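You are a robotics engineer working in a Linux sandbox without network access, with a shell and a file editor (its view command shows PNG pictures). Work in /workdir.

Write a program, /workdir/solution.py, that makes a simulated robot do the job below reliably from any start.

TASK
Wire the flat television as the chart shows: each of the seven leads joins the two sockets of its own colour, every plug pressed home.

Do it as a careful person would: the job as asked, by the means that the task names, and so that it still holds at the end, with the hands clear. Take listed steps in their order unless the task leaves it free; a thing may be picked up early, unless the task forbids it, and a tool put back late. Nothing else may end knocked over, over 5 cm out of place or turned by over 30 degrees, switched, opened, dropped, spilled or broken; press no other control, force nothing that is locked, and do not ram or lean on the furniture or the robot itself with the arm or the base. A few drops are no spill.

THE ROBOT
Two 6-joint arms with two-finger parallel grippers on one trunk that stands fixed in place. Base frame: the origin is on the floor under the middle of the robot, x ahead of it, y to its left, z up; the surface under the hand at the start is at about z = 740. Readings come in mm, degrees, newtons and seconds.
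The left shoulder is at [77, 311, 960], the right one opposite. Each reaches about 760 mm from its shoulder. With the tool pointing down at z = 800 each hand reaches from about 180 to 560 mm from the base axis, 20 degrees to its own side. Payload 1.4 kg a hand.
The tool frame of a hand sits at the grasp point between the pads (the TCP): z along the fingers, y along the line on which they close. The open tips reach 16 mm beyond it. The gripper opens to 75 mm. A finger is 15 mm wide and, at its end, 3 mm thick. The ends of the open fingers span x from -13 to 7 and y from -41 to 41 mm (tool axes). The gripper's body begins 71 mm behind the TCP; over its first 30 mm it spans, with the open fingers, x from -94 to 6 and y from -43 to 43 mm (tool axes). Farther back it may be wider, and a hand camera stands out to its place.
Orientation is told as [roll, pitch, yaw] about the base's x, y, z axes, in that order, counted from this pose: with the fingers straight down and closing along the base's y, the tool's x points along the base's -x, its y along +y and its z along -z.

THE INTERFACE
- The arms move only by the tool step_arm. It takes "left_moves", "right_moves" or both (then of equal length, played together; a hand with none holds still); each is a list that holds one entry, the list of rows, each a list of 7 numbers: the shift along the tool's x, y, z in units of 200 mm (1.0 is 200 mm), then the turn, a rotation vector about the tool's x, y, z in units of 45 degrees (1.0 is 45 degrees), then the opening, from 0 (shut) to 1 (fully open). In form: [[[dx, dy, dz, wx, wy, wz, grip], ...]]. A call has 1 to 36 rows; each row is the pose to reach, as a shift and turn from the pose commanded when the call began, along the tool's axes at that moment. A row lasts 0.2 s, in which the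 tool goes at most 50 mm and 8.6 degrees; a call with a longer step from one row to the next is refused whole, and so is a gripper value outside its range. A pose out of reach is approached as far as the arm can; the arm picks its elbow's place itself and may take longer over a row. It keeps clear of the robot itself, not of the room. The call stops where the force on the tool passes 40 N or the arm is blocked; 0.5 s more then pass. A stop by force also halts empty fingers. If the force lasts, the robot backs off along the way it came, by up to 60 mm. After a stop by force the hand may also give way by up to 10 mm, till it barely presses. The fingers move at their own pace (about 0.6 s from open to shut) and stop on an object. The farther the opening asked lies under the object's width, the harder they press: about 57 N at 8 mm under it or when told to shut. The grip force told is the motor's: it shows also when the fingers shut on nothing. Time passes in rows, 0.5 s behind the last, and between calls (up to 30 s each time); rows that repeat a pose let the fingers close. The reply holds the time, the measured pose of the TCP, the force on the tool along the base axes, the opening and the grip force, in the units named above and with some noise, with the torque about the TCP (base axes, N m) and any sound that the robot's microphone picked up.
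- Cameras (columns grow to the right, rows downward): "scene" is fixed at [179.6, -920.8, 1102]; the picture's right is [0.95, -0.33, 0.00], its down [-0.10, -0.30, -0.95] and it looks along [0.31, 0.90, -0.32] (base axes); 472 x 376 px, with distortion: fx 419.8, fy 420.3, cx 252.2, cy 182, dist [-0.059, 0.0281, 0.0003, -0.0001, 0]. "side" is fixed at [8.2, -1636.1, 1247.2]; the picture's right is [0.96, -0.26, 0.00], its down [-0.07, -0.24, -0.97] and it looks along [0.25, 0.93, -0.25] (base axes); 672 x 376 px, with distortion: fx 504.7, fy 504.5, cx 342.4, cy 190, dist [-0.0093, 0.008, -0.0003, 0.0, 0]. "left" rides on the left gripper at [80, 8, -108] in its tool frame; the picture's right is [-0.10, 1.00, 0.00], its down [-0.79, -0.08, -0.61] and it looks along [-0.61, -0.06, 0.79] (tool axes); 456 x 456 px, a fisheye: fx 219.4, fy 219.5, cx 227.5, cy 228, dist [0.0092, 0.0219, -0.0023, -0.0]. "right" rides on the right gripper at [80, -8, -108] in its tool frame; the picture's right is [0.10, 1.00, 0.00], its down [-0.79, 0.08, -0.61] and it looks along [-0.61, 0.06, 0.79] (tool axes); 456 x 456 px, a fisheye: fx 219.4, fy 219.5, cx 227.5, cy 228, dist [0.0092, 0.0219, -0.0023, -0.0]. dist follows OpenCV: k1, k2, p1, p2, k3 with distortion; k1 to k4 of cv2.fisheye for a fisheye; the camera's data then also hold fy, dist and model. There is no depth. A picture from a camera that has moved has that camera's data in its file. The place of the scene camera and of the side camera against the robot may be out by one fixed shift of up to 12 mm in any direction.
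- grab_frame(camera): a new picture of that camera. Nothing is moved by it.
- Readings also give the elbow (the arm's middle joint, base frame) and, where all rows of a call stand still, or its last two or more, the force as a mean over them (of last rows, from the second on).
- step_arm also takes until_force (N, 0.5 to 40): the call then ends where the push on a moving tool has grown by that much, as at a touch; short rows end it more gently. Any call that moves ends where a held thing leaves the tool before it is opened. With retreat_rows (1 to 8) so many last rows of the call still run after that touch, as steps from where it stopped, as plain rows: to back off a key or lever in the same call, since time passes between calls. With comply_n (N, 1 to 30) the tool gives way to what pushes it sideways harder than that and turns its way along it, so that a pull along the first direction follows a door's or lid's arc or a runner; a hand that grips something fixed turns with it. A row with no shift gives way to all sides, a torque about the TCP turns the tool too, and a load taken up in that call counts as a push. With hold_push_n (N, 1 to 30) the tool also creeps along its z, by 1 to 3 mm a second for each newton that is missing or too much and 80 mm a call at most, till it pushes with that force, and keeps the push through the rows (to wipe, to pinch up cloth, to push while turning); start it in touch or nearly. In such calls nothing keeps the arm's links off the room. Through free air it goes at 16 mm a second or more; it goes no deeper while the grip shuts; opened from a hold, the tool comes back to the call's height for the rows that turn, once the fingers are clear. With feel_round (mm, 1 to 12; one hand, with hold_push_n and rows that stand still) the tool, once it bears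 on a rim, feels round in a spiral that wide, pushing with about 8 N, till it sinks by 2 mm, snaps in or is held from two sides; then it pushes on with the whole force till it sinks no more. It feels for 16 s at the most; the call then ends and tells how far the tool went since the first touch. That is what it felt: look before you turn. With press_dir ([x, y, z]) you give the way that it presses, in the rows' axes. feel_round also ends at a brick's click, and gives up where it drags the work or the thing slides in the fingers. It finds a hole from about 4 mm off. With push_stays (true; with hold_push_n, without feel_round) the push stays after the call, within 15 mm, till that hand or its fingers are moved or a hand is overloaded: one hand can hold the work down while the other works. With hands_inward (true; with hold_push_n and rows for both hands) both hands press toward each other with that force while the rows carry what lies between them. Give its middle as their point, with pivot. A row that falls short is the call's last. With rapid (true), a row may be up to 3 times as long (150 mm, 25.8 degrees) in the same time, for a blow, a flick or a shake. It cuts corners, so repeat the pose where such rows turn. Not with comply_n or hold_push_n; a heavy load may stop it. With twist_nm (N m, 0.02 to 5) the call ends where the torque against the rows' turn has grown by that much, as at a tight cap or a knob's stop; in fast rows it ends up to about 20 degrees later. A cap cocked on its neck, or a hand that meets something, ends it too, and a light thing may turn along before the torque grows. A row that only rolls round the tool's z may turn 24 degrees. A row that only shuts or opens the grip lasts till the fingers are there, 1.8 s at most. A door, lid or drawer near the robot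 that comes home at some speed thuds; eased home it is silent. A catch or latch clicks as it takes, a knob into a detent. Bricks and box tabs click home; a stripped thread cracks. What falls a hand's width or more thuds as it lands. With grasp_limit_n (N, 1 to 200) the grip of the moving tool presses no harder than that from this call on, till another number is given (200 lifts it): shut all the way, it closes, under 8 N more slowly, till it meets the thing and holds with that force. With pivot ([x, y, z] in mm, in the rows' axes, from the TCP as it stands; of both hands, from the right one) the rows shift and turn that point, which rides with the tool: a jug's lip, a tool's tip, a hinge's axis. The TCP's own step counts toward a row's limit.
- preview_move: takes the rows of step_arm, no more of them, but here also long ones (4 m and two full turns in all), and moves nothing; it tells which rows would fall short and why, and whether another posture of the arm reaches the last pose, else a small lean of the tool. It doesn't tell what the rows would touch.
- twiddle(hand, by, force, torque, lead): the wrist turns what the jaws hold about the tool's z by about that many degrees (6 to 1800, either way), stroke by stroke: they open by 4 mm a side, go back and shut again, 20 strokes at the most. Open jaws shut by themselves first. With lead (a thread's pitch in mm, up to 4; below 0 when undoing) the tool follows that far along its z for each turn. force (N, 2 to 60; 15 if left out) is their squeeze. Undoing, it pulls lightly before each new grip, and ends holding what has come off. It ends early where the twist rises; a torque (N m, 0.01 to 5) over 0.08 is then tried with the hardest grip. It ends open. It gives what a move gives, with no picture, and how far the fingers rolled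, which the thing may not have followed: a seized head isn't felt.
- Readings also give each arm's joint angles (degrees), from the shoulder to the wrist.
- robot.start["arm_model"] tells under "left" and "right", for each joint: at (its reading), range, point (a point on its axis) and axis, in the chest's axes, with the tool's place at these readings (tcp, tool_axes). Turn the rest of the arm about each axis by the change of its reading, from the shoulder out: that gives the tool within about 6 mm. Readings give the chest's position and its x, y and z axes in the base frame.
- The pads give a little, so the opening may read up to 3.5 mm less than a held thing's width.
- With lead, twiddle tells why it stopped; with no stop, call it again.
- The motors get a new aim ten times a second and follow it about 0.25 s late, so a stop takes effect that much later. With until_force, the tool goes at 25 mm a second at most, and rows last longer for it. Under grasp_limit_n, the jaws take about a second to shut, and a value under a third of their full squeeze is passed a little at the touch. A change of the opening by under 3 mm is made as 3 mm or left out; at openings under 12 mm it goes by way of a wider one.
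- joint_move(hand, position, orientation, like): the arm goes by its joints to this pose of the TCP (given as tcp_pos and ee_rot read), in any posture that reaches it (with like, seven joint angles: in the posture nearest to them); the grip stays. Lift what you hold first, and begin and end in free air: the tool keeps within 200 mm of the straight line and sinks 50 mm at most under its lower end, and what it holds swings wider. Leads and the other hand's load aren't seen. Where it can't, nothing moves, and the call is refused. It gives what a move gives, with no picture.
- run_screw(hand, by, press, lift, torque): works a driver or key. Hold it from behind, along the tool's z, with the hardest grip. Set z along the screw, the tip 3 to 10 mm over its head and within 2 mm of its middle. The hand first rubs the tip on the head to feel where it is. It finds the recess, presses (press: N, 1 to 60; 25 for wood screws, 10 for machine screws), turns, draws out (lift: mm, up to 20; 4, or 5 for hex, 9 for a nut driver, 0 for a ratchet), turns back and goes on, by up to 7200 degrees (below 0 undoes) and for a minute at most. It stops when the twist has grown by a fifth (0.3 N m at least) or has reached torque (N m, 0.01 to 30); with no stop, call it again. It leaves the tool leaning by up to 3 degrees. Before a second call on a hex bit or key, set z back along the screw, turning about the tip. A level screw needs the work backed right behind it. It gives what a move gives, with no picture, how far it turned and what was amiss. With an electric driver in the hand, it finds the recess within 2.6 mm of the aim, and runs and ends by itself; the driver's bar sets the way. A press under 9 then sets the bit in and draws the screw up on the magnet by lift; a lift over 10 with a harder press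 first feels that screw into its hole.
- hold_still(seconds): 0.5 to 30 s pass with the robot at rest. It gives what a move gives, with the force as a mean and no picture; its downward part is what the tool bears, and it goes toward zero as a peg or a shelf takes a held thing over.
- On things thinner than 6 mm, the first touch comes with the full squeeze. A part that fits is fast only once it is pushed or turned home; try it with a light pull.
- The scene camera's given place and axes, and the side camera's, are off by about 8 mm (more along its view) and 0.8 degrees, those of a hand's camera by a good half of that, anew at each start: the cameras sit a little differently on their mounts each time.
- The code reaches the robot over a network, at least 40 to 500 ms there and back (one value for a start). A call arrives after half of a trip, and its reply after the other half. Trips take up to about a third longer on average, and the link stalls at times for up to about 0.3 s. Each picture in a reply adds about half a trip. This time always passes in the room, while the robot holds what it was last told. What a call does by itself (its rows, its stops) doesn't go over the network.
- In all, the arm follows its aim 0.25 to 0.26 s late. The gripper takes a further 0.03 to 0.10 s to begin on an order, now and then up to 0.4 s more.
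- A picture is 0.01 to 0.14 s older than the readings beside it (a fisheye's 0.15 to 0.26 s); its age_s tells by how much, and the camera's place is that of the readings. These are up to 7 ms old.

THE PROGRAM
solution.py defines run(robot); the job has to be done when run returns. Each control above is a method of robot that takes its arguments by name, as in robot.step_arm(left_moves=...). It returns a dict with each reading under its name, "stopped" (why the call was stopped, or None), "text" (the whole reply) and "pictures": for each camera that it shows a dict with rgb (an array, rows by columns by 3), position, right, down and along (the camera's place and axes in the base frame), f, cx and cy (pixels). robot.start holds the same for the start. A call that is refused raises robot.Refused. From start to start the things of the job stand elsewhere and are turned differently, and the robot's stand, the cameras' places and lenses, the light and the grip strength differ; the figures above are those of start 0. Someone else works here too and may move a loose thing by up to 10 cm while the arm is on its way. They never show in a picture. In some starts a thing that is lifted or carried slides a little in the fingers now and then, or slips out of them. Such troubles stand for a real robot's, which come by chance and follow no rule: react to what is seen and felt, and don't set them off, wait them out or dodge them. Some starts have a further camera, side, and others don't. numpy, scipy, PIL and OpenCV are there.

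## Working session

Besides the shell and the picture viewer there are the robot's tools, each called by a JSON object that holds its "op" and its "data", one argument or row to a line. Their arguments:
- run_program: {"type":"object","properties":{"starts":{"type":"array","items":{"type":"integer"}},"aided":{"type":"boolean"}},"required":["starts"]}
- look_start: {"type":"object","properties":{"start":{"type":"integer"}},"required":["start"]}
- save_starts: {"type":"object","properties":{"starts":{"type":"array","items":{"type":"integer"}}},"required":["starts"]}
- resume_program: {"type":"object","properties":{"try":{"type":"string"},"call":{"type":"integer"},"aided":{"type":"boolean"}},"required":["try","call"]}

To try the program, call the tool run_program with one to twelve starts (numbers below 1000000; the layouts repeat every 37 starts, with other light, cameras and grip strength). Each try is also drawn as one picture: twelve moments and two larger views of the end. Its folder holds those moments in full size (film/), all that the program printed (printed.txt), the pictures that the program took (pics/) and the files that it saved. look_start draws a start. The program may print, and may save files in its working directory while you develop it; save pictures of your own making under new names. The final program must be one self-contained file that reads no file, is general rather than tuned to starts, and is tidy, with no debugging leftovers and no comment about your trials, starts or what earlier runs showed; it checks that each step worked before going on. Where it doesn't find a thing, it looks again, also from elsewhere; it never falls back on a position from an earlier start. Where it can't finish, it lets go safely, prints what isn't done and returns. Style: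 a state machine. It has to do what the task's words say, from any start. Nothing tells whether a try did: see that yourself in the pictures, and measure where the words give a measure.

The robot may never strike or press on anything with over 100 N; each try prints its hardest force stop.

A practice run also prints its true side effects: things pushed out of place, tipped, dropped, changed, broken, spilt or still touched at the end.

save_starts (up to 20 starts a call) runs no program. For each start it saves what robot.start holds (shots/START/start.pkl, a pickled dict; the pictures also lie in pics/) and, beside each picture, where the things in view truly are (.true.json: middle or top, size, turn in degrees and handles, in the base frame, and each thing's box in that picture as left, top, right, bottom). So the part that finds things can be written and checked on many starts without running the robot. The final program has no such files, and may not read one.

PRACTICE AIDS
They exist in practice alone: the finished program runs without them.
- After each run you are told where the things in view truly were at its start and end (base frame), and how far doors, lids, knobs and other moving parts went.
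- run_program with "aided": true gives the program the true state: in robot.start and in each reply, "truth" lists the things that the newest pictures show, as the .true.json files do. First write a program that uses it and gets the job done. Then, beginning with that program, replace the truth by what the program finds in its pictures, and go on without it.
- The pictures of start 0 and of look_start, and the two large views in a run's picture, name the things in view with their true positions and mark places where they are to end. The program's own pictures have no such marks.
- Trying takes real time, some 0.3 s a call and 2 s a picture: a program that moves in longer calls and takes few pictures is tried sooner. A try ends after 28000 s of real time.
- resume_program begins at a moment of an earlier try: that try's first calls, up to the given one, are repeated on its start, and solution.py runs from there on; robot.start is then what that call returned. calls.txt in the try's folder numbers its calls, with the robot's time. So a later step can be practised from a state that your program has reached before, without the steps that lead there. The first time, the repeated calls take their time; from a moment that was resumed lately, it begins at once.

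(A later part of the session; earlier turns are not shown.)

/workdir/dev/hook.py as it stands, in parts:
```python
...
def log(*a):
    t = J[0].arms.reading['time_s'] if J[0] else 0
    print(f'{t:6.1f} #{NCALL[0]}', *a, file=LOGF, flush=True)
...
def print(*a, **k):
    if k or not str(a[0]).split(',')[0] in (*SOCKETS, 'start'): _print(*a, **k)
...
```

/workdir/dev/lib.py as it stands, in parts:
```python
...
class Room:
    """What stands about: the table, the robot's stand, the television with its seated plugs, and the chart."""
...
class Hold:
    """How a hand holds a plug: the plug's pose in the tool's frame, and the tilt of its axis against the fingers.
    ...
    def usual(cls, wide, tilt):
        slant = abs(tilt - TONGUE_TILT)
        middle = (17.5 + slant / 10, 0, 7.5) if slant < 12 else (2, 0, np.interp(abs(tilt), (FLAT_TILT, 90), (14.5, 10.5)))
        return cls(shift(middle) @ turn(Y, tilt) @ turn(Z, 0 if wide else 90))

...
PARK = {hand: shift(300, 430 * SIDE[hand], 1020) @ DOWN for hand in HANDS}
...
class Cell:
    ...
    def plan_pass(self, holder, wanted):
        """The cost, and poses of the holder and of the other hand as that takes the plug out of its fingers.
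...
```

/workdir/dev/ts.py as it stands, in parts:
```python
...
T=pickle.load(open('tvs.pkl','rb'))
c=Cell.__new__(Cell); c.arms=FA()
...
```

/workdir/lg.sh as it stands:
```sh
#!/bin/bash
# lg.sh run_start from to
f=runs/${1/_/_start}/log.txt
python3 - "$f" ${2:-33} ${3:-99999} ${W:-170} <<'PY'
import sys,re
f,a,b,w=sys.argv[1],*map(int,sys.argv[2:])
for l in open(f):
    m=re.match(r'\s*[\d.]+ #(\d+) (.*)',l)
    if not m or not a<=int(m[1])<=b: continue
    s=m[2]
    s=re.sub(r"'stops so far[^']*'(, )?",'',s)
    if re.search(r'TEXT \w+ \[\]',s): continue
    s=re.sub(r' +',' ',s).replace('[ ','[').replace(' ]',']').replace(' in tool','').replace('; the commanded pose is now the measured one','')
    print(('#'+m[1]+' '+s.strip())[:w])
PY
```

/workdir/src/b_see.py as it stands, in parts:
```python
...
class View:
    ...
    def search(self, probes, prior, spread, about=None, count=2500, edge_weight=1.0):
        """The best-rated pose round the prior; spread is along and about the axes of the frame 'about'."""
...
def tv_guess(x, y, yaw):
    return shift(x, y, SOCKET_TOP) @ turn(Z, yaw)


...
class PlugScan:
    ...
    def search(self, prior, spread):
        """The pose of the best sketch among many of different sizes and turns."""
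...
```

{"op": "run_program", "data": {
  "starts": [2,6,8,10,1,4,12,14],
  "aided": true
}}

```text
start 2: the program ran to its end; ended at 2579 s after 1142 calls; force stops 1, the hardest at 40 N; side effects: none; picture: runs/030_start2/film.png
truly, at the start (base frame, mm): brown lead middle [291.0, -249.0, 744.0]; brown plug middle [195.0, -192.0, 748.0], turned -123.0 degrees; brown plug middle [387.0, -302.0, 748.0], turned -120.0 degrees; orange lead middle [419.0, 484.0, 744.0]; orange plug middle [304.0, 448.0, 748.0], turned -72.0 degrees; orange plug middle [534.0, 521.0, 748.0], turned -73.0 degrees; red lead middle [423.0, -359.0, 744.0]; red plug middle [299.0, -326.0, 748.0], turned -105.0 degrees; red plug middle [546.0, -392.0, 748.0], turned -105.0 degrees; blue lead middle [393.0, 283.0, 744.0]; blue plug middle [271.0, 285.0, 748.0], turned -91.0 degrees; blue plug middle [514.0, 280.0, 748.0], turned -91.0 degrees; yellow lead middle [327.0, 366.0, 744.0]; yellow plug middle [200.0, 376.0, 748.0], turned -94.0 degrees; yellow plug middle [455.0, 357.0, 748.0], turned -94.0 degrees; white lead middle [367.0, -230.0, 744.0]
truly, at the end (base frame, mm): brown lead middle [352.0, 231.0, 813.0]; brown plug middle [312.0, 236.0, 786.0], turned 179.0 degrees; brown plug middle [387.0, 206.0, 786.0], turned 177.0 degrees; orange lead middle [508.0, 172.0, 824.0]; orange plug middle [469.0, 208.0, 786.0], turned 177.0 degrees; orange plug middle [512.0, 111.0, 786.0], turned 176.0 degrees; red lead middle [421.0, 66.0, 849.0]; red plug middle [417.0, 8.0, 786.0], turned -2.0 degrees; red plug middle [421.0, 130.0, 786.0], turned 0.0 degrees; blue lead middle [481.0, -2.0, 846.0]; blue plug middle [507.0, 46.0, 786.0], turned 178.0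 degrees; blue plug middle [445.0, -42.0, 786.0], turned 176.0 degrees; yellow lead middle [338.0, -110.0, 805.0]; yellow plug middle [417.0, -101.0, 786.0], turned -2.0 degrees; yellow plug middle [299.0, -120.0, 787.0], turned -3.0 degrees; white lead middle [395.0, 384.0, 757.0]
Not wired: white.
seated 12 cpu 338

start 6: the program ran to its end; ended at 2999 s after 1301 calls; force stops 0; side effects: none; picture: runs/030_start6/film.png
truly, at the start (base frame, mm): brown lead middle [479.0, -205.0, 745.0]; brown plug middle [389.0, -269.0, 748.0], turned -52.0 degrees; brown plug middle [572.0, -145.0, 748.0], turned -60.0 degrees; orange lead middle [313.0, 423.0, 745.0]; orange plug middle [201.0, 378.0, 748.0], turned -68.0 degrees; orange plug middle [425.0, 468.0, 748.0], turned -68.0 degrees; red lead middle [418.0, -351.0, 744.0]; red plug middle [300.0, -302.0, 748.0], turned -112.0 degrees; red plug middle [536.0, -399.0, 748.0], turned -112.0 degrees; blue lead middle [352.0, 309.0, 744.0]; blue plug middle [231.0, 300.0, 748.0], turned -86.0 degrees; blue plug middle [474.0, 318.0, 748.0], turned -86.0 degrees; yellow lead middle [424.0, 355.0, 744.0]; yellow plug middle [298.0, 335.0, 748.0], turned -81.0 degrees; yellow plug middle [551.0, 376.0, 748.0], turned -81.0 degrees; white lead middle [345.0, -244.0, 743.0]
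truly, at the end (base frame, mm): brown lead middle [298.0, 187.0, 837.0]; brown plug middle [253.0, 191.0, 786.0], turned -169.0 degrees; brown plug middle [333.0, 175.0, 786.0], turned -170.0 degrees; orange lead middle [386.0, 400.0, 759.0]; orange plug middle [428.0, 414.0, 750.0], turned -177.0 degrees; orange plug middle [344.0, 359.0, 750.0], turned -173.0 degrees; red lead middle [390.0, 47.0, 849.0]; red plug middle [401.0, -12.0, 786.0], turned 9.0 degrees; red plug middle [382.0, 108.0, 786.0], turned 11.0 degrees; blue lead middle [473.0, 16.0, 804.0]; blue plug middle [482.0, 44.0, 786.0], turned -170.0 degrees; blue plug middle [439.0, -55.0, 786.0], turned -171.0 degrees; yellow lead middle [356.0, -143.0, 815.0]; yellow plug middle [424.0, -119.0, 786.0], turned 11.0 degrees; yellow plug middle [311.0, -161.0, 786.0], turned 10.0 degrees; white lead middle [312.0, 35.0, 839.0]
KeyError('cap')
seated 12 cpu 531

start 8: the program ran to its end; ended at 2513 s after 1300 calls; force stops 1, the hardest at 40 N; side effects: none; picture: runs/030_start8/film.png
truly, at the start (base frame, mm): brown lead middle [375.0, -212.0, 744.0]; brown plug middle [281.0, -154.0, 748.0], turned -122.0 degrees; brown plug middle [469.0, -271.0, 748.0], turned -122.0 degrees; orange lead middle [510.0, 512.0, 744.0]; orange plug middle [391.0, 533.0, 748.0], turned -100.0 degrees; orange plug middle [629.0, 491.0, 748.0], turned -100.0 degrees; red lead middle [464.0, -290.0, 744.0]; red plug middle [339.0, -317.0, 748.0], turned -78.0 degrees; red plug middle [589.0, -264.0, 748.0], turned -78.0 degrees; blue lead middle [397.0, 357.0, 744.0]; blue plug middle [275.0, 352.0, 748.0], turned -89.0 degrees; blue plug middle [518.0, 356.0, 748.0], turned -94.0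 degrees; yellow lead middle [463.0, 356.0, 744.0]; yellow plug middle [342.0, 315.0, 748.0], turned -73.0 degrees; yellow plug middle [583.0, 402.0, 748.0], turned -68.0 degrees; white lead middle [533.0, -209.0, 744.0]
truly, at the end (base frame, mm): brown lead middle [454.0, 281.0, 816.0]; brown plug middle [492.0, 242.0, 786.0], turned -179.0 degrees; brown plug middle [416.0, 270.0, 786.0], turned -178.0 degrees; orange lead middle [569.0, 204.0, 811.0]; orange plug middle [574.0, 249.0, 786.0], turned 0.0 degrees; orange plug middle [621.0, 154.0, 786.0], turned 179.0 degrees; red lead middle [539.0, 117.0, 842.0]; red plug middle [530.0, 47.0, 786.0], turned -180.0 degrees; red plug middle [529.0, 168.0, 786.0], turned -180.0 degrees; blue lead middle [615.0, 30.0, 822.0]; blue plug middle [619.0, 89.0, 786.0], turned -179.0 degrees; blue plug middle [561.0, -3.0, 786.0], turned 179.0 degrees; yellow lead middle [471.0, -60.0, 846.0]; yellow plug middle [536.0, -62.0, 786.0], turned 2.0 degrees; yellow plug middle [419.0, -86.0, 786.0], turned -180.0 degrees; white lead middle [412.0, 66.0, 782.0]
KeyError('cap')
seated 13 cpu 282

start 10: the program ran to its end; ended at 2515 s after 1301 calls; force stops 1, the hardest at 40 N; side effects: none; picture: runs/030_start10/film.png
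truly, at the start (base frame, mm): brown lead middle [403.0, -258.0, 744.0]; brown plug middle [296.0, -233.0, 748.0], turned -98.0 degrees; brown plug middle [509.0, -287.0, 748.0], turned -103.0 degrees; orange lead middle [599.0, 423.0, 744.0]; orange plug middle [480.0, 440.0, 748.0], turned -98.0 degrees; orange plug middle [719.0, 406.0, 748.0], turned -98.0 degrees; red lead middle [503.0, -306.0, 744.0]; red plug middle [377.0, -330.0, 748.0], turned -79.0 degrees; red plug middle [629.0, -283.0, 748.0], turned -79.0 degrees; blue lead middle [536.0, 284.0, 744.0]; blue plug middle [414.0, 292.0, 748.0], turned -94.0 degrees; blue plug middle [657.0, 276.0, 748.0], turned -94.0 degrees; yellow lead middle [408.0, 319.0, 744.0]; yellow plug middle [281.0, 304.0, 748.0], turned -83.0 degrees; yellow plug middle [535.0, 335.0, 748.0], turned -83.0 degrees; white lead middle [424.0, -255.0, 745.0]
truly, at the end (base frame, mm): brown lead middle [416.0, 221.0, 816.0]; brown plug middle [453.0, 182.0, 786.0], turned 174.0 degrees; brown plug middle [380.0, 218.0, 786.0], turned 175.0 degrees; orange lead middle [578.0, 132.0, 825.0]; orange plug middle [535.0, 180.0, 786.0], turned -5.0 degrees; orange plug middle [571.0, 80.0, 786.0], turned -7.0 degrees; red lead middle [466.0, 22.0, 801.0]; red plug middle [469.0, -16.0, 786.0], turned 174.0 degrees; red plug middle [482.0, 103.0, 786.0], turned -7.0 degrees; blue lead middle [534.0, -31.0, 846.0]; blue plug middle [562.0, 16.0, 786.0], turned -8.0 degrees; blue plug middle [494.0, -69.0, 786.0], turned -7.0 degrees; yellow lead middle [397.0, -152.0, 790.0]; yellow plug middle [463.0, -125.0, 786.0], turned -4.0 degrees; yellow plug middle [343.0, -136.0, 786.0], turned -6.0 degrees; white lead middle [389.0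, 40.0, 848.0]
KeyError('cap')
seated 12 cpu 369

start 1: the program ran to its end; ended at 2617 s after 1184 calls; force stops 2, the hardest at 40 N; side effects: none; picture: runs/030_start1/film.png
truly, at the start (base frame, mm): brown lead middle [459.0, -244.0, 744.0]; brown plug middle [353.0, -213.0, 748.0], turned -106.0 degrees; brown plug middle [565.0, -275.0, 748.0], turned -106.0 degrees; orange lead middle [474.0, 483.0, 744.0]; orange plug middle [354.0, 487.0, 748.0], turned -96.0 degrees; orange plug middle [595.0, 489.0, 748.0], turned -86.0 degrees; red lead middle [442.0, -355.0, 744.0]; red plug middle [315.0, -370.0, 748.0], turned -83.0 degrees; red plug middle [570.0, -340.0, 748.0], turned -83.0 degrees; blue lead middle [421.0, 333.0, 744.0]; blue plug middle [308.0, 380.0, 748.0], turned -113.0 degrees; blue plug middle [533.0, 285.0, 748.0], turned -113.0 degrees; yellow lead middle [322.0, 399.0, 744.0]; yellow plug middle [194.0, 406.0, 748.0], turned -93.0 degrees; yellow plug middle [450.0, 393.0, 748.0], turned -93.0 degrees; white lead middle [407.0, -151.0, 744.0]
truly, at the end (base frame, mm): brown lead middle [265.0, 258.0, 814.0]; brown plug middle [229.0, 249.0, 786.0], turned 2.0 degrees; brown plug middle [306.0, 223.0, 786.0], turned 1.0 degrees; orange lead middle [404.0, 164.0, 806.0]; orange plug middle [436.0, 136.0, 786.0], turned 0.0 degrees; orange plug middle [387.0, 229.0, 786.0], turned 1.0 degrees; red lead middle [346.0, 89.0, 849.0]; red plug middle [347.0, 28.0, 786.0], turned 1.0 degrees; red plug middle [344.0, 149.0, 786.0], turned 2.0 degrees; blue lead middle [402.0, 30.0, 847.0]; blue plug middle [435.0, 71.0, 786.0], turned 1.0 degrees; blue plug middle [379.0, -21.0, 786.0], turned -177.0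 degrees; yellow lead middle [286.0, -70.0, 822.0]; yellow plug middle [238.0, -107.0, 786.0], turned -178.0 degrees; yellow plug middle [355.0, -81.0, 786.0], turned -177.0 degrees; white lead middle [372.0, -271.0, 748.0]
Not wired: white.
seated 12 cpu 402

start 4: the program ran to its end; ended at 2560 s after 1300 calls; force stops 0; side effects: flat yellow b is still touched; picture: runs/030_start4/film.png
truly, at the start (base frame, mm): brown lead middle [494.0, -366.0, 744.0]; brown plug middle [384.0, -377.0, 748.0], turned -84.0 degrees; brown plug middle [604.0, -354.0, 748.0], turned -84.0 degrees; orange lead middle [408.0, 375.0, 744.0]; orange plug middle [297.0, 327.0, 748.0], turned -66.0 degrees; orange plug middle [518.0, 424.0, 748.0], turned -66.0 degrees; red lead middle [600.0, -383.0, 744.0]; red plug middle [472.0, -375.0, 748.0], turned -93.0 degrees; red plug middle [728.0, -390.0, 748.0], turned -93.0 degrees; blue lead middle [506.0, 258.0, 744.0]; blue plug middle [384.0, 263.0, 748.0], turned -93.0 degrees; blue plug middle [627.0, 252.0, 748.0], turned -93.0 degrees; yellow lead middle [508.0, 301.0, 744.0]; yellow plug middle [380.0, 311.0, 748.0], turned -100.0 degrees; yellow plug middle [637.0, 297.0, 748.0], turned -95.0 degrees; white lead middle [417.0, -255.0, 744.0]
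truly, at the end (base frame, mm): brown lead middle [488.0, -354.0, 744.0]; brown plug middle [381.0, -375.0, 748.0], turned -70.0 degrees; brown plug middle [598.0, -355.0, 748.0], turned -94.0 degrees; orange lead middle [537.0, 98.0, 836.0]; orange plug middle [516.0, 144.0, 786.0], turned 171.0 degrees; orange plug middle [549.0, 44.0, 786.0], turned 171.0 degrees; red lead middle [490.0, 416.0, 746.0]; red plug middle [587.0, 407.0, 747.0], turned 25.0 degrees; red plug middle [477.0, 504.0, 748.0], turned 123.0 degrees; blue lead middle [460.0, 359.0, 757.0]; blue plug middle [380.0, 301.0, 748.0], turned -77.0 degrees; blue plug middle [491.0, 454.0, 750.0], turned 4.0 degrees; yellow lead middle [464.0, 322.0, 920.0]; yellow plug middle [474.0, 361.0, 804.0], turned -51.0 degrees; yellow plug middle [448.0, 255.0, 1017.0], turned -164.0 degrees; white lead middle [384.0, 5.0, 813.0]
KeyError('cap')
seated 6 cpu 335

start 12: the program ran to its end; ended at 2243 s after 1190 calls; force stops 0; side effects: none; picture: runs/030_start12/film.png
truly, at the start (base frame, mm): brown lead middle [540.0, -261.0, 744.0]; brown plug middle [429.0, -265.0, 748.0], turned -88.0 degrees; brown plug middle [650.0, -257.0, 748.0], turned -88.0 degrees; orange lead middle [401.0, 413.0, 744.0]; orange plug middle [281.0, 400.0, 748.0], turned -84.0 degrees; orange plug middle [521.0, 427.0, 748.0], turned -84.0 degrees; red lead middle [468.0, -364.0, 744.0]; red plug middle [340.0, -361.0, 748.0], turned -91.0 degrees; red plug middle [596.0, -367.0, 748.0], turned -91.0 degrees; blue lead middle [550.0, 366.0, 744.0]; blue plug middle [435.0, 329.0, 748.0], turned -82.0 degrees; blue plug middle [653.0, 427.0, 748.0], turned -53.0 degrees; yellow lead middle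 [531.0, 364.0, 745.0]; yellow plug middle [409.0, 400.0, 748.0], turned -105.0 degrees; yellow plug middle [653.0, 322.0, 748.0], turned -110.0 degrees; white lead middle [460.0, -194.0, 744.0]
truly, at the end (base frame, mm): brown lead middle [354.0, 200.0, 806.0]; brown plug middle [409.0, 195.0, 786.0], turned -173.0 degrees; brown plug middle [330.0, 212.0, 786.0], turned 7.0 degrees; orange lead middle [504.0, 149.0, 817.0]; orange plug middle [490.0, 209.0, 786.0], turned -172.0 degrees; orange plug middle [547.0, 120.0, 786.0], turned -174.0 degrees; red lead middle [438.0, 58.0, 827.0]; red plug middle [469.0, 6.0, 786.0], turned -174.0 degrees; red plug middle [455.0, 124.0, 786.0], turned 9.0 degrees; blue lead middle [543.0, 0.0, 821.0]; blue plug middle [553.0, 56.0, 786.0], turned -172.0 degrees; blue plug middle [506.0, -41.0, 786.0], turned -172.0 degrees; yellow lead middle [415.0, -126.0, 804.0]; yellow plug middle [488.0, -103.0, 786.0], turned 8.0 degrees; yellow plug middle [374.0, -140.0, 786.0], turned 7.0 degrees; white lead middle [364.0, 37.0, 810.0]
All seven leads are wired.
seated 14 cpu 314

start 14: the program ran to its end; ended at 2558 s after 1302 calls; force stops 2, the hardest at 40 N; side effects: flat yellow a is still touched; picture: runs/030_start14/film.png
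truly, at the start (base frame, mm): brown lead middle [376.0, -233.0, 744.0]; brown plug middle [266.0, -243.0, 748.0], turned -84.0 degrees; brown plug middle [486.0, -221.0, 748.0], turned -84.0 degrees; orange lead middle [525.0, 432.0, 745.0]; orange plug middle [405.0, 438.0, 748.0], turned -95.0 degrees; orange plug middle [645.0, 438.0, 748.0], turned -82.0 degrees; red lead middle [531.0, -348.0, 744.0]; red plug middle [405.0, -327.0, 748.0], turned -100.0 degrees; red plug middle [657.0, -370.0, 748.0], turned -100.0 degrees; blue lead middle [407.0, 345.0, 744.0]; blue plug middle [285.0, 349.0, 748.0], turned -92.0 degrees; blue plug middle [528.0, 340.0, 748.0], turned -92.0 degrees; yellow lead middle [498.0, 416.0, 744.0]; yellow plug middle [396.0, 358.0, 748.0], turned -84.0 degrees; yellow plug middle [541.0, 525.0, 748.0], turned -6.0 degrees; white lead middle [543.0, -142.0, 744.0]
truly, at the end (base frame, mm): brown lead middle [317.0, 275.0, 822.0]; brown plug middle [280.0, 260.0, 786.0], turned 2.0 degrees; brown plug middle [358.0, 237.0, 786.0], turned 3.0 degrees; orange lead middle [458.0, 193.0, 839.0]; orange plug middle [439.0, 246.0, 786.0], turned -175.0 degrees; orange plug middle [491.0, 154.0, 786.0], turned 3.0 degrees; red lead middle [382.0, 102.0, 839.0]; red plug middle [406.0, 44.0, 786.0], turned -177.0 degrees; red plug middle [399.0, 164.0, 786.0], turned -178.0 degrees; blue lead middle [487.0, 36.0, 828.0]; blue plug middle [439.0, -4.0, 786.0], turned 3.0 degrees; blue plug middle [493.0, 89.0, 786.0], turned 4.0 degrees; yellow lead middle [383.0, 409.0, 747.0]; yellow plug middle [296.0, 376.0, 751.0], turned -25.0 degrees; yellow plug middle [488.0, 388.0, 748.0], turned -67.0 degrees; white lead middle [425.0,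 438.0, 757.0]
KeyError('cap')
seated 10 cpu 413
```

```bash
cd /workdir && python sm.py 030 | sed -E 's/\[None\] SV#0 //'
```

```text
1: [red] F#32 TH#47 S#62+P S#77+P [brown] F#91 TO#106 TO#120 TO#134 TO#148 TH#163 S#178+P S#191+P [white] F#211!far F#223!far F#237!far F#249 TO#278 TO#296!pinch TO#308!bad TO#322!pinch LAY#335 F#339!far [green] F#341 TH#356 S#371+P TO#386!OOR TO#390!OOR TO#394 S#408+P [blue] F#423 TO#438!bad TO#452 TO#466 TH#480 S#498+P S#511+P [yellow] F#528!gone F#534 TH#549 TO#562!bad TO#580!pinch TO#593 TH#608 S#623-+P TO#646 S#660+P [orange] F#675 TO#690 TH#705!gives TH#726!gives TH#744!OOR TH#748!OOR LAY#780 F#784 TO#799 TO#813 TH#827 TH#834 S#847!shift TO#860 TH#877 S#895+P TO#910!reach TO#914 S#928+P [white] F#944!far F#956!far F#968!far F#980 TH#1011!noplug TH#1026!noplug TH#1032!gives TH#1049!noplug LAY#1055 F#1059!far F#1065!far F#1077!far F#1089!gone F#1110 TH#1133!noplug TH#1139!OOR TH#1145!gives TH#1161!noplug LAY#1167 F#1171!far [None] I#1175 END#1181
2: [green] F#32 TH#53 S#68+P S#79+P [white] F#96 TO#113 TO#127!bad TO#141!pinch TO#154!bad TO#168 TH#182 S#206+P TO#221 S#235!shift TO#247!pinch TO#260!pinch TO#273!pinch TO#286!pinch TO#299!pinch LAY#312 [red] F#314 TH#329 S#346+P S#361+P [blue] F#376 TH#391 S#406+P S#423+P [orange] F#440 TO#455 TH#469 S#488+P TO#501 S#515+P [yellow] F#533 TH#548 S#563--+P TO#601 S#617+P [brown] F#636 TH#651 S#668+P TO#684 S#704+P(pop) [None] I#741!the television has been moved [white] U#746(pop) TH#758!noplug TH#767!noplug TH#773!noplug TH#786!noplug LAY#795 F#799!pinch F#827!pinch F#855!pinch F#881!gives F#905!far F#917!pinch F#941!gone F#958!pinch F#982 TH#1005!noplug TH#1011!noplug TH#1017!OOR LAY#1021 [None] I#1025 [brown] U#1037!noout U#1055!noout U#1073(pop) TH#1084 S#1102+P S#1118+P [None] I#1135 END#1141
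4: [green] F#32 TO#47 TO#61 TH#75 S#94+P S#107+P [orange] F#121 TO#136 TH#150 S#177+P!OOR TO#221 S#235+P [white] F#250!gone F#255 TH#276!gives TH#296 TO#313 TH#333!bad TH#364 S#379+P TO#396 S#410+P [red] F#423!gives F#450!gives F#468!gives F#486 TH#507 TH#522!gives TH#548!gives TH#568!gives TH#591!gives LAY#611 F#615 TH#632!gives TH#664!gives TH#693!gives TH#716!gives LAY#739 [blue] F#743 TH#758!gives TH#776!gives TH#794!gives TH#814!gives LAY#832 F#836 TH#853!gives TH#876!gives TH#899 S#923!noin S#992!noin TO#1061!gives TH#1080!bad LAY#1107 [yellow] F#1111 TH#1126 TO#1141!bad TO#1158!bad TO#1172!pinch TO#1185 TH#1199!gives TH#1222!gives TH#1242!gives TH#1262!gives LAY#1282 F#1286
6: [white] F#32 TH#47 S#64+P S#77--+P [red] F#110 TH#125 S#140+P S#153+P [green] F#168 TH#183!bad TH#208 S#229+P TO#244 S#258+P [blue] F#273 TH#294 S#309+P S#325-+P [yellow] F#355 TH#370 TO#383!OOR TO#385!OOR TO#388!OOR TO#391!OOR LAY#394 F#401 TH#416!bad TH#439!noplug TH#448 S#469+P TO#482 S#496+P [brown] F#511 TH#530 TO#545 TH#562!noplug TH#588!meet TH#616!meet TH#644!gives LAY#670 F#674!pinch F#692 TO#713 TH#727 S#747+P S#765!tv S#777-+P [orange] F#805 TO#820!bad TO#834 TH#848 S#868+P TO#884 TO#898!bad TO#912!gives TO#928!bad TO#942!gives TO#958 TO#972!DROP U#989(pop) TO#1002!gives TO#1018!pinch TO#1031!pinch TO#1044!gives LAY#1060 F#1064 TO#1099!reach TO#1104!gives TO#1121!pinch TO#1140!gives LAY#1156 F#1160!nolead F#1182!nolead F#1204!nolead F#1226!nolead F#1248!nolead F#1270!nolead F#1292
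8: [blue] F#32 TO#47 TH#61 S#79+P S#95+P [orange] F#116 TO#131!bad TO#145 TH#159 S#180+P TO#196 S#212+P [red] F#223 TO#238 TO#252 TH#268 S#291+P S#305+P [white] F#324 TO#339!bad TO#355!pinch TO#368!bad TO#382 TO#396 TO#410!bad TO#424!bad TO#438!bad TO#452 TO#466 TH#480!gives TH#499 S#543!noin S#612-+P S#685!noin S#755!noin TO#825!gives TO#841!bad TO#855!reach TO#859 TO#873!gives TO#889!gives TO#905!gives TO#921!gives TO#937!gives TO#953!gives LAY#969 [brown] F#971!OOR F#974 TH#995 S#1010+P TO#1031 S#1045+P [green] F#1060 TO#1075 TO#1089 TH#1104 S#1119!shift TO#1130 TH#1148 S#1163+P TO#1179 S#1193-+P [yellow] F#1224 TH#1239 TH#1254 S#1270+P S#1285+P [white] U#1298
10: [blue] F#32 TO#47 TO#63 TH#79 S#98+P S#116+P [orange] F#131 TO#146 TH#160 S#175+P TO#189 S#207+P [red] F#225 TO#242 TO#256 TH#270 S#313-+P S#341-!noin S#415-!noin TO#489 TO#503 S#517-+P [white] F#588 TH#603 S#624+P S#639+P [green] F#654 TH#669 TO#682!reach TO#689 TH#703 S#718+P TO#738!reach TO#742!reach TO#746!bad TO#759!reach TO#763!bad LAY#777(thud) U#780(pop) TH#794!noplug TH#806!gives TH#818!noplug TH#827!noplug LAY#833 [yellow] F#837 TH#852 S#867-+P TO#893 S#909+P [brown] F#924 TH#939 S#956+P TO#973 S#987+P [green] F#1000!pinch F#1035!gives F#1077!pinch F#1108!gone F#1125!pinch F#1163!pinch F#1189!pinch F#1213!pinch F#1239!pinch F#1265!pinch F#1291
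12: [green] F#32 TO#53 TO#68 TH#83 S#98+P S#113--+P [white] F#155 TH#170 TO#185!bad TO#202!bad TO#216!pinch TO#229!gives LAY#245 F#249 TO#264 TH#278 S#309+P TO#324!reach TO#328!bad TO#342!bad TO#356 S#370+P [red] F#383 TO#398 TO#412 TH#426!bad TH#451 S#467+P S#480-+P [blue] F#510 TO#525 TO#539 TH#553!gives TH#571!bad TH#593!bad TH#617!gives LAY#637 F#641 TO#658 TO#672 TH#686 S#699!tv S#710!the television has been moved TH#713(pop)!meet TH#744 S#765+P S#780+P [None] I#795 [yellow] F#807 TH#822 TO#837 TH#854 S#872+P TO#889 S#903+P [orange] F#918 TO#933!pinch TO#946 TH#962 S#989+P TO#1004 S#1018+P [brown] F#1034 TH#1049 TO#1064!bad TO#1081 TH#1095 S#1110-+P TO#1138!gives TO#1154 S#1168+P [None] I#1183 END#1189
14: [red] F#32 TO#47 TO#61 TH#81 S#100+P S#115+P [brown] F#130 TH#145 S#158+P S#173+P [white] F#191 TO#218!bad TO#231!bad TO#245 TO#259!reach TH#262!gives TH#280 S#301+P TO#314!bad TO#328!gives TO#344 TO#362!bad TO#376!bad TO#390!bad TO#404!bad TO#418!bad TO#432!bad LAY#446 [green] F#448 TH#463 S#476--+P TO#513 S#527+P [blue] F#542 TO#557!bad TO#571!pinch TO#588 TH#602 TH#616!gives TH#639!bad TH#661!gives TH#686 S#699!tv S#710!tv TH#721!gives TH#742 S#761+P S#776+P [yellow] F#794 TH#809 TO#824 TH#841!meet TH#869!meet TH#897!meet TH#925!meet LAY#953 F#957!gives F#977!pinch F#991 TH#1006!meet TH#1034!meet TH#1062!meet TH#1094!meet LAY#1122 [orange] F#1126 TO#1141 TH#1155 S#1169+P TO#1185!reach TO#1189 S#1203!OOR S#1207+P [white] U#1220(pop) TO#1232!pinch TO#1245!pinch TO#1258!pinch TO#1271!pinch LAY#1284 [yellow] F#1288
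{'END': 3, 'F': 116, 'F!OOR': 1, 'F!far': 12, 'F!gives': 6, 'F!gone': 5, 'F!nolead': 6, 'F!pinch': 15, 'I': 6, 'I!the television has been moved': 1, 'LAY': 25, 'S': 113, 'S!OOR': 2, 'S!noin': 7, 'S!shift': 3, 'S!the television has been moved': 1, 'S!tv': 4, 'SV': 8, 'TH': 141, 'TH!OOR': 4, 'TH!bad': 8, 'TH!gives': 32, 'TH!meet': 11, 'TH!noplug': 16, 'TO': 176, 'TO!DROP': 1, 'TO!OOR': 6, 'TO!bad': 34, 'TO!gives': 17, 'TO!pinch': 21, 'TO!reach': 10, 'U': 8, 'U!noout': 2, 'enterFalse': 20, 'enterTrue': 97, 'pressTrue': 97}
```

```bash
cd /workdir && W=125 ./lg.sh 030_2 96 182 | grep -v "opt \|gripcost" | sed 's/ err$//' | cut -c1-110 | head -80; R=60 S=330 N=4 python dev/lv.py 030_2:116,122,124,130,136,138,144,150
```

```text
#96 rise lag [8.7 8.9]
#96 FETCH white right ('left', ('white', 1), -90, False) {}
#98 lead white 0.96 [239.8 -210.7 744.] [472.3 -256.6 744.]
#98 pick right 1.29 [242. -211. 759.] 87 False
#98 pick right 0.40 [489. -258. 759.] -80 False
#101 lead white 0.99 [480. -259.5 744.] [389.9 -247.7 744.]
#101 plug r 0.75 [17. -6.5 71.1] -84 87 d [-0.2 -6.5 2.6 -5. -3.7 -1.6]
#101 pick right 0.40 [497. -263. 756.] -80 False
#103 plug r 0.69 [19.1 -1.1 39.] -85 87 d [0.5 -4.2 3. -0.8 -0.1 -0.8]
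#105 plug r 0.73 [23. -1.3 21.] -82 89 d [0.1 -1.2 -0. 3. 0.2 1.]
#107 plug r 0.71 [18.3 -0.4 13.3] -83 89 d [0.5 -3.5 2.3 -0.5 0.3 0.8]
#109 plug r 0.71 [16.3 0.1 12.4] -84 89 d [-0. -4. 3.3 -0.3 0.1 -0.2]
#110 grip right 0 gap 4.8 z [495.6 -262.9 759.2]
#113 plug r 0.46 [17.4 0.1 11.3] -84 90 d [0.1 -3.1 1.7 0.1 -0.4 -0.1]
#113 plug r 0.36 [15.4 0.3 14.6] -85 90 d [0.3 -6.2 4. -1.4 -0.4 -0.1]
#113 TAKE_OVER white left 52 ('left', ('white', 1), -90, False) {'right': (-85, 9, 'n')}
#113 pass 0.29 [458. -257. 1098.] [49. 61. 94.] [-86. 108. 66.]
#115 plug r 0.75 [16.3 0.8 12.9] -85 -89 d [0.8 1.6 -1. 0.2 0.3 1.2]
#115 plug r 0.89 [17.4 0.7 11.3] -82 -89 d [0.7 3.1 -2.3 2.9 0.3 0.8]
#116 plug l 0.45 [-3.8 -7.8 65.2] 53 88 d [5.1 0.8 -3.7 -1.3 -0.2 -3.3]
#116 plug l 0.47 [-3.7 -7.8 65.] 52 87 d [5.1 0.5 -3.8 -2.3 -0.3 -3.3]
#118 plug l 0.63 [2.5 -1.3 43.5] 52 88 d [-0.2 3. -0.5 2.7 1. 1.]
#120 plug l 0.58 [1.3 0.4 29.5] 52 86 d [0.1 1.8 0.6 -0.2 1.1 -1.7]
#122 plug l 0.57 [1.3 2.4 14.7] 50 90 d [-0.2 -0.1 0.1 -2.5 -0.2 3.4]
#123 grip left 0 gap 12.0 z [444.8 -224.3 1097.6]
#124 plug l 0.82 [0.6 -0.1 15.2] 50 88 d [-0.1 0.9 -0.2 0.2 -0.6 -1.9]
#125 grip right 26.0 gap 25.8 z [457.7 -257.7 1098.4]
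#127 plug l 0.71 [0.4 -0.4 15.4] 50 89 d [-0.4 0.2 -0.1 0. 0.4 -0.7]
#127 TAKE_OVER white right -90 ('left', ('white', 1), -90, False) {'left': (50, 4, 'n')}
#127 pass 0.22 [312. 34. 1093.] [-46. 36. 116.] [103. 57. 112.]
#129 plug l 0.77 [-0.4 -0.2 16.4] 50 90 d [-0.2 1.3 0. 0. -0.1 -0.5]
#130 plug r 0.31 [1.2 11.4 88.] -80 6 d [-36.7 -5.3 18.5 5.8 -9.6 7.9]
#130 plug r 0.25 [10. 11.6 71.6] -151 -14 d [-20.3 -5.2 9.6 -10.4 60.4 -10.]
#132 plug r 0.32 [3.3 6.1 57.3] -82 9 d [-26.5 -3.5 14.5 6.3 -9.1 9.5]
#134 plug r 0.18 [-0.2 3. 49.6] -85 23 d [-31.9 -3.3 18.1 7.7 -6.7 23.6]
#136 plug r 0.14 [1.7 4.3 35.3] -90 16 d [-28. -3.3 16.5 6.8 -0.8 16.1]
#137 grip right 0 gap 10.8 z [339.1 17.1 1083.3]
#138 plug r 0.18 [16.7 2.9 11.9] -90 -1 d [4.7 2.9 1.4 -3.7 0.3 -1.3]
#139 grip right 44.0 gap 43.8 z [339.6 16.8 1082.9]
#140 SETBACK the plug sits badly in the fingers
#140 RECOVER white right {'left': (50, 4, 'n')}
#141 TAKE_OVER white right -90 ('left', ('white', 1), -90, False) {'left': (50, 4, 'n')}
#141 pass 0.07 [253. -14. 1157.] [-47. 46. 127.] [86. 54. 98.]
#143 plug l 0.81 [-1.1 -0.2 17.7] 50 90 d [-0.2 1.4 0.4 0. -0.5 -0.5]
#144 plug r 0.40 [9.2 -9.4 91.3] -73 12 d [-22.7 -3.4 12.5 3.1 -15.7 12.1]
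#144 plug r 0.27 [12.9 -9.2 86.3] -148 -18 d [-17.8 -3.5 8.7 -4.2 60.1 -16.6]
#146 plug r 0.17 [9.5 1.9 41.] -63 28 d [-5. 0.3 9. -16.5 -6.8 16.2]
#148 plug r 0.30 [17.5 1.8 9.9] -63 22 d [8.6 -3.6 -2.4 -12.1 -8.5 11.]
#150 plug r 0.20 [9.7 0.6 4.6] -72 42 d [4.6 -1.6 6.6 -13.7 4.1 30.7]
#151 grip right 0 gap 0.0 z [290.8 -13.1 1125.5]
#152 grip right 26.0 gap 26.1 z [291.6 -12.8 1123.7]
#153 SETBACK the plug is not well between the fingers
#153 RECOVER white right {'left': (50, 3, 'n')}
#154 TAKE_OVER white right -90 ('left', ('white', 1), -90, False) {'left': (50, 3, 'n')}
#154 pass 0.08 [347. 73. 1086.] [-4. 43. 154.] [106. 72. 90.]
#156 plug l 0.74 [-1.4 -0.3 18.2] 50 89 d [-0.3 0.6 0.1 0. -0.3 -1.]
#157 plug r 0.23 [9.9 19.7 83.9] -68 -4 d [-22.8 -7.6 12.5 -3.5 -22. -5.2]
#157 plug r 0.18 [18.8 16.1 71.8] -144 -25 d [-10.5 -4.2 3.6 -9.4 53.4 -24.9]
#159 plug r 0.20 [-5.1 9.6 74.3] -87 12 d [-41.8 -7.3 22.6 4.8 -4. 12.2]
#161 plug r 0.33 [6.3 7.9 39.5] -91 6 d [-19.6 -6.1 11.3 7.1 0.1 5.6]
#163 plug r 0.38 [13. 5. 14.4] -87 4 d [-7.5 -5.1 4.6 6. -3.1 4.3]
#164 grip right 0 gap 10.8 z [370.1 69.4 1082.7]
#165 plug r 0.34 [21.4 0.3 2.4] -89 -2 d [-4.4 0.3 -3.7 -6.6 0.7 -1.7]
#166 grip right 44.0 gap 43.8 z [370.4 69.2 1082.3]
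#167 SETBACK the plug sits badly in the fingers
#167 RECOVER white right {'left': (50, 3, 'n')}
#168 TAKE_OVER white right -90 ('left', ('white', 1), -90, False) {'left': (50, 3, 'n')}
#168 pass 0.13 [277. -56. 1119.] [-47. 44. 127.] [88. 55. 100.]
#170 plug l 0.81 [-1.6 -0.3 18.6] 50 89 d [-0.3 0.4 0.1 0. -0.4 -1.]
#171 plug r 0.32 [1.2 -2.3 102.3] -78 7 d [-32.7 -2.8 17.7 4.3 -11.3 7.1]
#171 plug r 0.31 [-0.9 -1.6 104.8] -74 12 d [-35.2 -3.5 19.7 1.4 -15.5 11.7]
#173 plug r 0.25 [-7.1 1.3 81.6] -83 5 d [-46.1 -3.4 24.1 3. -6.8 5.7]
#175 plug r 0.33 [12.2 3.3 28.8] -85 4 d [-7.7 -3.5 3.9 5. -5.1 4.]
#177 plug r 0.34 [14. 3.2 12.5] -87 3 d [-5.6 -3.6 3.1 5. -3. 3.]
#178 grip right 0 gap 10.8 z [303.5 -65.7 1104.3]
#179 plug r 0.61 [16.9 -0.8 8.3] -89 -1 d [1.3 -0.8 0.2 -3. 0.8 -1.]
#180 grip left 26.0 gap 26.1 z [278.1 -52.4 1115.7]
#182 plug r 0.73 [17.9 -0.6 6.9] -89 -1 d [-1.4 -0.6 -1. -1.4 -0. -1.4]
#182 TAKE_HANGING white left 52 ('left', ('white', 1), -90, False) {'right': (-89, 12, 'w')}
#182 offer 0.60 [293. -146. 1100.] [27. 38. 112.]
```

View /workdir/v/a.png

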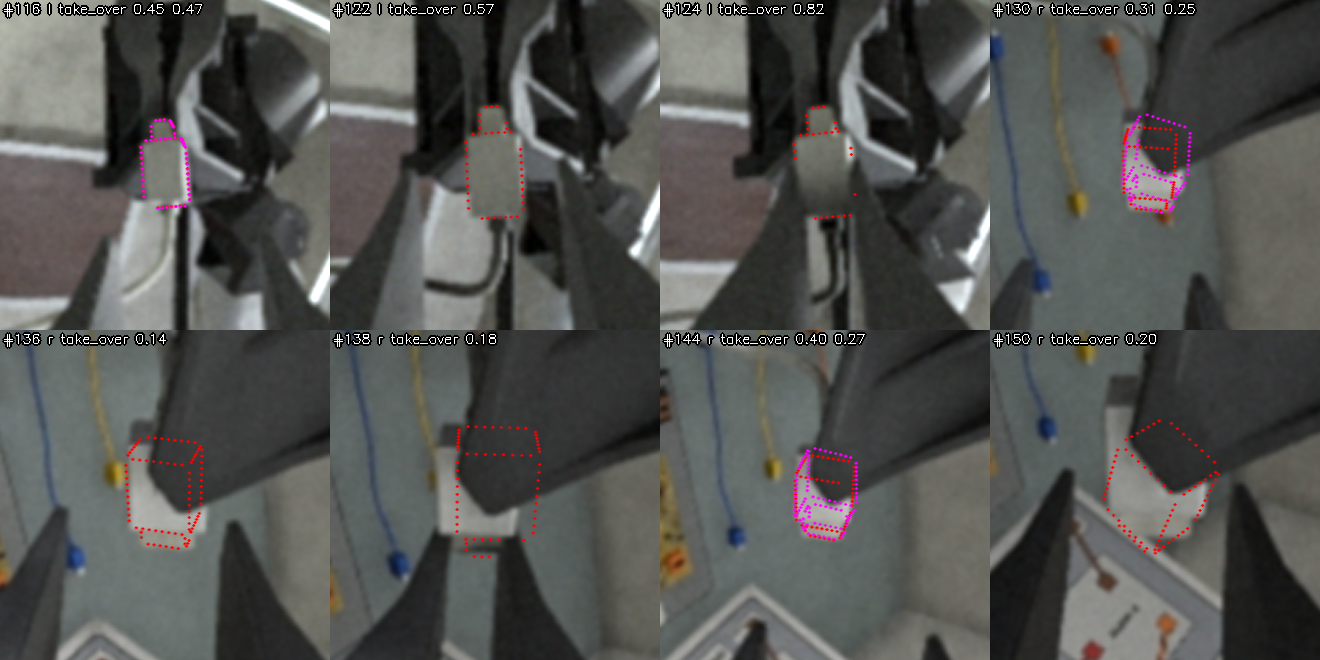

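```bash
cd /workdir && cat > dev/so.py <<'E'
import sys,re,glob,collections
C=collections.defaultdict(collections.Counter)
for d in sorted(glob.glob(f'/workdir/runs/{sys.argv[1]}_start*')):
    lines=open(d+'/log.txt').read().split('\n'); cur=None
    for l in lines:
        w=l.split()
        if len(w)<3: continue
        if w[2] in('FETCH','TAKE_OVER','TAKE_HANGING','SEAT','UNPLUG','LAY_DOWN','INSPECT','FINISH'):
            if cur: C[cur]['ok']+=1
            cur=None
            if w[2] in('TAKE_OVER','TAKE_HANGING'):
                giver='left' if w[4]=='right' else 'right'; m=re.search(r"'%s': \((-?\d+), (-?\d+), '(\w)'\)"%giver,l)
                tilt=int(m[1]); g=('T' if tilt<0 else 'B')+m[3]
                wide='w' if re.search(r"\d\), 0, ",l) else 'n'
                cur=(w[2][5:],g,w[5] if w[5] in('-90','64') else w[5]+wide,'white' if w[3]=='white' else '')
        elif w[2]=='SETBACK' and cur: C[cur][' '.join(w[-3:])]+=1; cur=None
for k in sorted(C): print(k,dict(C[k]))
E
python dev/so.py 030; cat dev/ts.py
```

```text
('HANGING', 'Bn', '52n', '') {'ok': 22, 'to be seen': 3, 'round the plug': 10, 'in the fingers': 4, 'the hanging plug': 1}
('HANGING', 'Bn', '52n', 'white') {'ok': 2, 'to be seen': 4}
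('HANGING', 'Bn', '52w', '') {'ok': 2}
('HANGING', 'Bn', '64', '') {'ok': 5, 'round the plug': 4}
('HANGING', 'Bn', '64', 'white') {'ok': 2, 'round the plug': 1}
('HANGING', 'Bw', '52w', '') {'ok': 4}
('HANGING', 'Bw', '52w', 'white') {'round the plug': 1, 'ok': 1}
('HANGING', 'Tn', '52n', '') {'ok': 11, 'round the plug': 2, 'in the fingers': 2, 'to be seen': 1}
('HANGING', 'Tn', '52w', '') {'in the fingers': 1}
('HANGING', 'Tn', '64', '') {'ok': 2}
('HANGING', 'Tw', '52n', '') {'ok': 11, 'round the plug': 7, '(out of reach)': 2, 'the hanging plug': 10, 'to be seen': 1}
('HANGING', 'Tw', '52n', 'white') {'to be seen': 4, '(out of reach)': 2, 'round the plug': 2, 'ok': 4, 'in the fingers': 1}
('HANGING', 'Tw', '52w', '') {'ok': 3}
('HANGING', 'Tw', '64', '') {'round the plug': 4, 'ok': 1}
('HANGING', 'Tw', '64', 'white') {'to be seen': 3, 'round the plug': 1}
('OVER', 'Bn', '-90', '') {'ok': 28, 'in the fingers': 10, 'between the fingers': 6, 'out of reach': 1, '(out of reach)': 4, 'round the plug': 4}
('OVER', 'Bn', '-90', 'white') {'between the fingers': 14, 'in the fingers': 19, 'round the plug': 2, 'ok': 6, 'out of reach': 1}
('OVER', 'Bw', '-90', '') {'ok': 6, 'out of reach': 1, 'round the plug': 2, 'between the fingers': 1}
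('OVER', 'Bw', '-90', 'white') {'ok': 1}
('OVER', 'Tn', '40n', '') {'ok': 1}
('OVER', 'Tn', '52n', '') {'(out of reach)': 2, 'ok': 8}
('OVER', 'Tn', '52n', 'white') {'ok': 2}
('OVER', 'Tn', '52w', '') {'round the plug': 1, 'ok': 1}
('OVER', 'Tw', '40n', '') {'out of reach': 1, 'ok': 1, 'in the fingers': 1}
('OVER', 'Tw', '40n', 'white') {'ok': 1, 'round the plug': 2}
('OVER', 'Tw', '40w', 'white') {'round the plug': 1}
('OVER', 'Tw', '52n', '') {'ok': 20, 'out of reach': 4, 'in the fingers': 1, 'round the plug': 1, 'the measured one)': 1}
('OVER', 'Tw', '52n', 'white') {'out of reach': 2, 'in the fingers': 3, 'round the plug': 3, 'ok': 4}
('OVER', 'Tw', '52w', '') {'ok': 7}
('OVER', 'Tw', '52w', 'white') {'ok': 1, 'round the plug': 1}
from u import *
import warnings; warnings.simplefilter('ignore')
class FA:
    def __init__(s): s.t={}; s.opening={h:6 for h in HANDS}
    def tool(s,h): return s.t[h]
    def joints(s,h): return inverse(h,s.t[h])[0]
T=pickle.load(open('tvs.pkl','rb'))
c=Cell.__new__(Cell); c.arms=FA()
def A(t): return ' '.join(map(str,np.r_[place(t),attitude_angles(t)].astype(int)))
for k in map(int,sys.argv[1:]):
    c.room=Room(); c.room.tv=tv_guess(*T[k]); print(k,np.round(T[k])); c.colour='orange'
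    c.room.seated={(n,i) for n in ('green','blue','red','yellow') for i in (0,1)}
    for S in ('left',):
      H=OTHER[S]
      for tilt in (40,54,74,94,-90):
        hold=Hold.usual(False,tilt); out=f'{S[0]} {tilt}'
        for w in (Hold.usual(False,52),Hold.usual(False,74)):
            c.arms.t=dict(PARK); c.holds={S:hold}
            cost,tool,plug,pose=c.plan_offer(S,w); c.arms.t={S:tool,H:pose@shift(0,0,-70)}
            g=''.join(str(int(min(c.plan_grip(H,w,plug@turn(Z,r))[0]*5,9))) for r in range(0,180,20))
            out+=f' | {cost:.2f} {A(tool)} dr{hold.draping(tool):.2f} {g}'
        for wide in (False,True):
            c.arms.t=dict(PARK); cost,tool,pose=c.plan_pass(S,Hold.usual(wide,-90 if tilt>0 else 52)); pl=tool@hold.plug
            out+=f' || {cost:.2f} ax {pl[:3,2].round(1)}'
        print(' '.join(out.split()))
```

```bash
cd /workdir/dev && cat > ts2.py <<'E'
exec(open('ts.py').read().split('for k in map')[0])
for k in map(int,sys.argv[1:]):
    c.room=Room(); c.room.tv=tv_guess(*T[k]); print(k,np.round(T[k])); c.colour='white'
    base={(n,i) for n in ('green','blue','red') for i in (0,1)}
    for anchor in (None,('white',0),('yellow',0),('brown',1),('orange',1)):
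      c.room.seated=set(base)|({anchor} if anchor else set()); c.colour=anchor[0] if anchor else 'white'
      for S in ('left','right') if anchor else ('left',):
        out=f'{str(anchor)[2:7]} {S[0]}'
        for w0,t0,t1 in ((0,52,-90),(1,52,-90),(0,87,-90),(0,-90,52),(1,-90,52),(0,-90,40),(1,-90,40)):
            c.holds={S:Hold.usual(bool(w0),t0)}; out+=f" | {'nw'[w0]}{t0}>{t1}"
            for w1 in (False,True):
                c.arms.t=dict(PARK); out+=f" {c.plan_pass(S,Hold.usual(w1,t1))[0]:.2f}"
        print(out)
E
python ts2.py 2 8
```

```text
2 [414.  23.   2.]
ne l | n52>-90 0.65 0.12 | w52>-90 0.18 0.79 | n87>-90 0.31 0.18 | n-90>52 0.38 0.14 | w-90>52 0.18 0.35 | n-90>40 0.30 0.16 | w-90>40 0.20 0.30
white l | n52>-90 0.24 0.06 | w52>-90 0.10 0.20 | n87>-90 0.79 0.02 | n-90>52 0.18 0.03 | w-90>52 0.03 0.13 | n-90>40 0.10 0.04 | w-90>40 0.04 0.14
white r | n52>-90 0.16 0.10 | w52>-90 0.10 0.15 | n87>-90 0.24 0.04 | n-90>52 0.25 0.05 | w-90>52 0.06 0.27 | n-90>40 0.15 0.06 | w-90>40 0.07 0.14
yello l | n52>-90 0.12 0.10 | w52>-90 0.07 0.12 | n87>-90 0.76 0.05 | n-90>52 0.22 0.07 | w-90>52 0.07 0.25 | n-90>40 0.19 0.08 | w-90>40 0.09 0.29
yello r | n52>-90 0.23 0.08 | w52>-90 0.09 0.22 | n87>-90 3.24 0.01 | n-90>52 0.10 0.02 | w-90>52 0.02 0.09 | n-90>40 0.08 0.02 | w-90>40 0.03 0.11
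brown l | n52>-90 0.69 0.08 | w52>-90 0.08 0.69 | n87>-90 1.46 0.01 | n-90>52 0.06 0.02 | w-90>52 0.02 0.13 | n-90>40 0.08 0.02 | w-90>40 0.02 0.09
brown r | n52>-90 0.15 0.11 | w52>-90 0.10 0.12 | n87>-90 1.29 0.06 | n-90>52 0.48 0.08 | w-90>52 0.09 1.31 | n-90>40 0.44 0.10 | w-90>40 0.11 0.38
orang l | n52>-90 0.20 0.12 | w52>-90 0.09 0.18 | n87>-90 0.28 0.02 | n-90>52 0.24 0.06 | w-90>52 0.07 0.25 | n-90>40 0.20 0.14 | w-90>40 0.08 0.18
orang r | n52>-90 0.09 0.10 | w52>-90 0.09 0.16 | n87>-90 0.99 0.10 | n-90>52 0.22 0.15 | w-90>52 0.14 0.30 | n-90>40 0.17 0.15 | w-90>40 0.16 0.23
8 [489.  50.   1.]
ne l | n52>-90 0.76 0.12 | w52>-90 0.12 0.76 | n87>-90 0.23 0.13 | n-90>52 0.35 0.11 | w-90>52 0.12 0.31 | n-90>40 0.30 0.13 | w-90>40 0.14 0.30
white l | n52>-90 0.22 0.09 | w52>-90 0.08 0.22 | n87>-90 1.02 0.02 | n-90>52 0.18 0.02 | w-90>52 0.03 0.12 | n-90>40 0.11 0.03 | w-90>40 0.03 0.12
white r | n52>-90 0.11 0.09 | w52>-90 0.10 0.15 | n87>-90 0.52 0.04 | n-90>52 0.26 0.05 | w-90>52 0.05 0.19 | n-90>40 0.13 0.06 | w-90>40 0.06 0.26
yello l | n52>-90 0.12 0.10 | w52>-90 0.10 0.12 | n87>-90 0.22 0.04 | n-90>52 0.25 0.06 | w-90>52 0.05 0.22 | n-90>40 0.15 0.07 | w-90>40 0.06 0.18
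yello r | n52>-90 0.14 0.09 | w52>-90 0.09 0.15 | n87>-90 0.24 0.01 | n-90>52 0.11 0.02 | w-90>52 0.02 0.11 | n-90>40 0.09 0.03 | w-90>40 0.03 0.11
brown l | n52>-90 0.41 0.07 | w52>-90 0.08 0.42 | n87>-90 0.73 0.01 | n-90>52 0.09 0.01 | w-90>52 0.01 0.12 | n-90>40 0.10 0.02 | w-90>40 0.02 0.10
brown r | n52>-90 0.19 0.10 | w52>-90 0.10 0.16 | n87>-90 0.42 0.09 | n-90>52 0.53 0.12 | w-90>52 0.14 0.60 | n-90>40 0.29 0.11 | w-90>40 0.16 0.28
orang l | n52>-90 0.25 0.10 | w52>-90 0.12 0.19 | n87>-90 1.30 0.04 | n-90>52 0.25 0.14 | w-90>52 0.11 0.25 | n-90>40 0.20 0.07 | w-90>40 0.12 0.21
orang r | n52>-90 0.14 0.09 | w52>-90 0.10 0.15 | n87>-90 0.95 0.17 | n-90>52 0.31 0.17 | w-90>52 0.18 0.25 | n-90>40 0.28 0.22 | w-90>40 0.19 0.22
```

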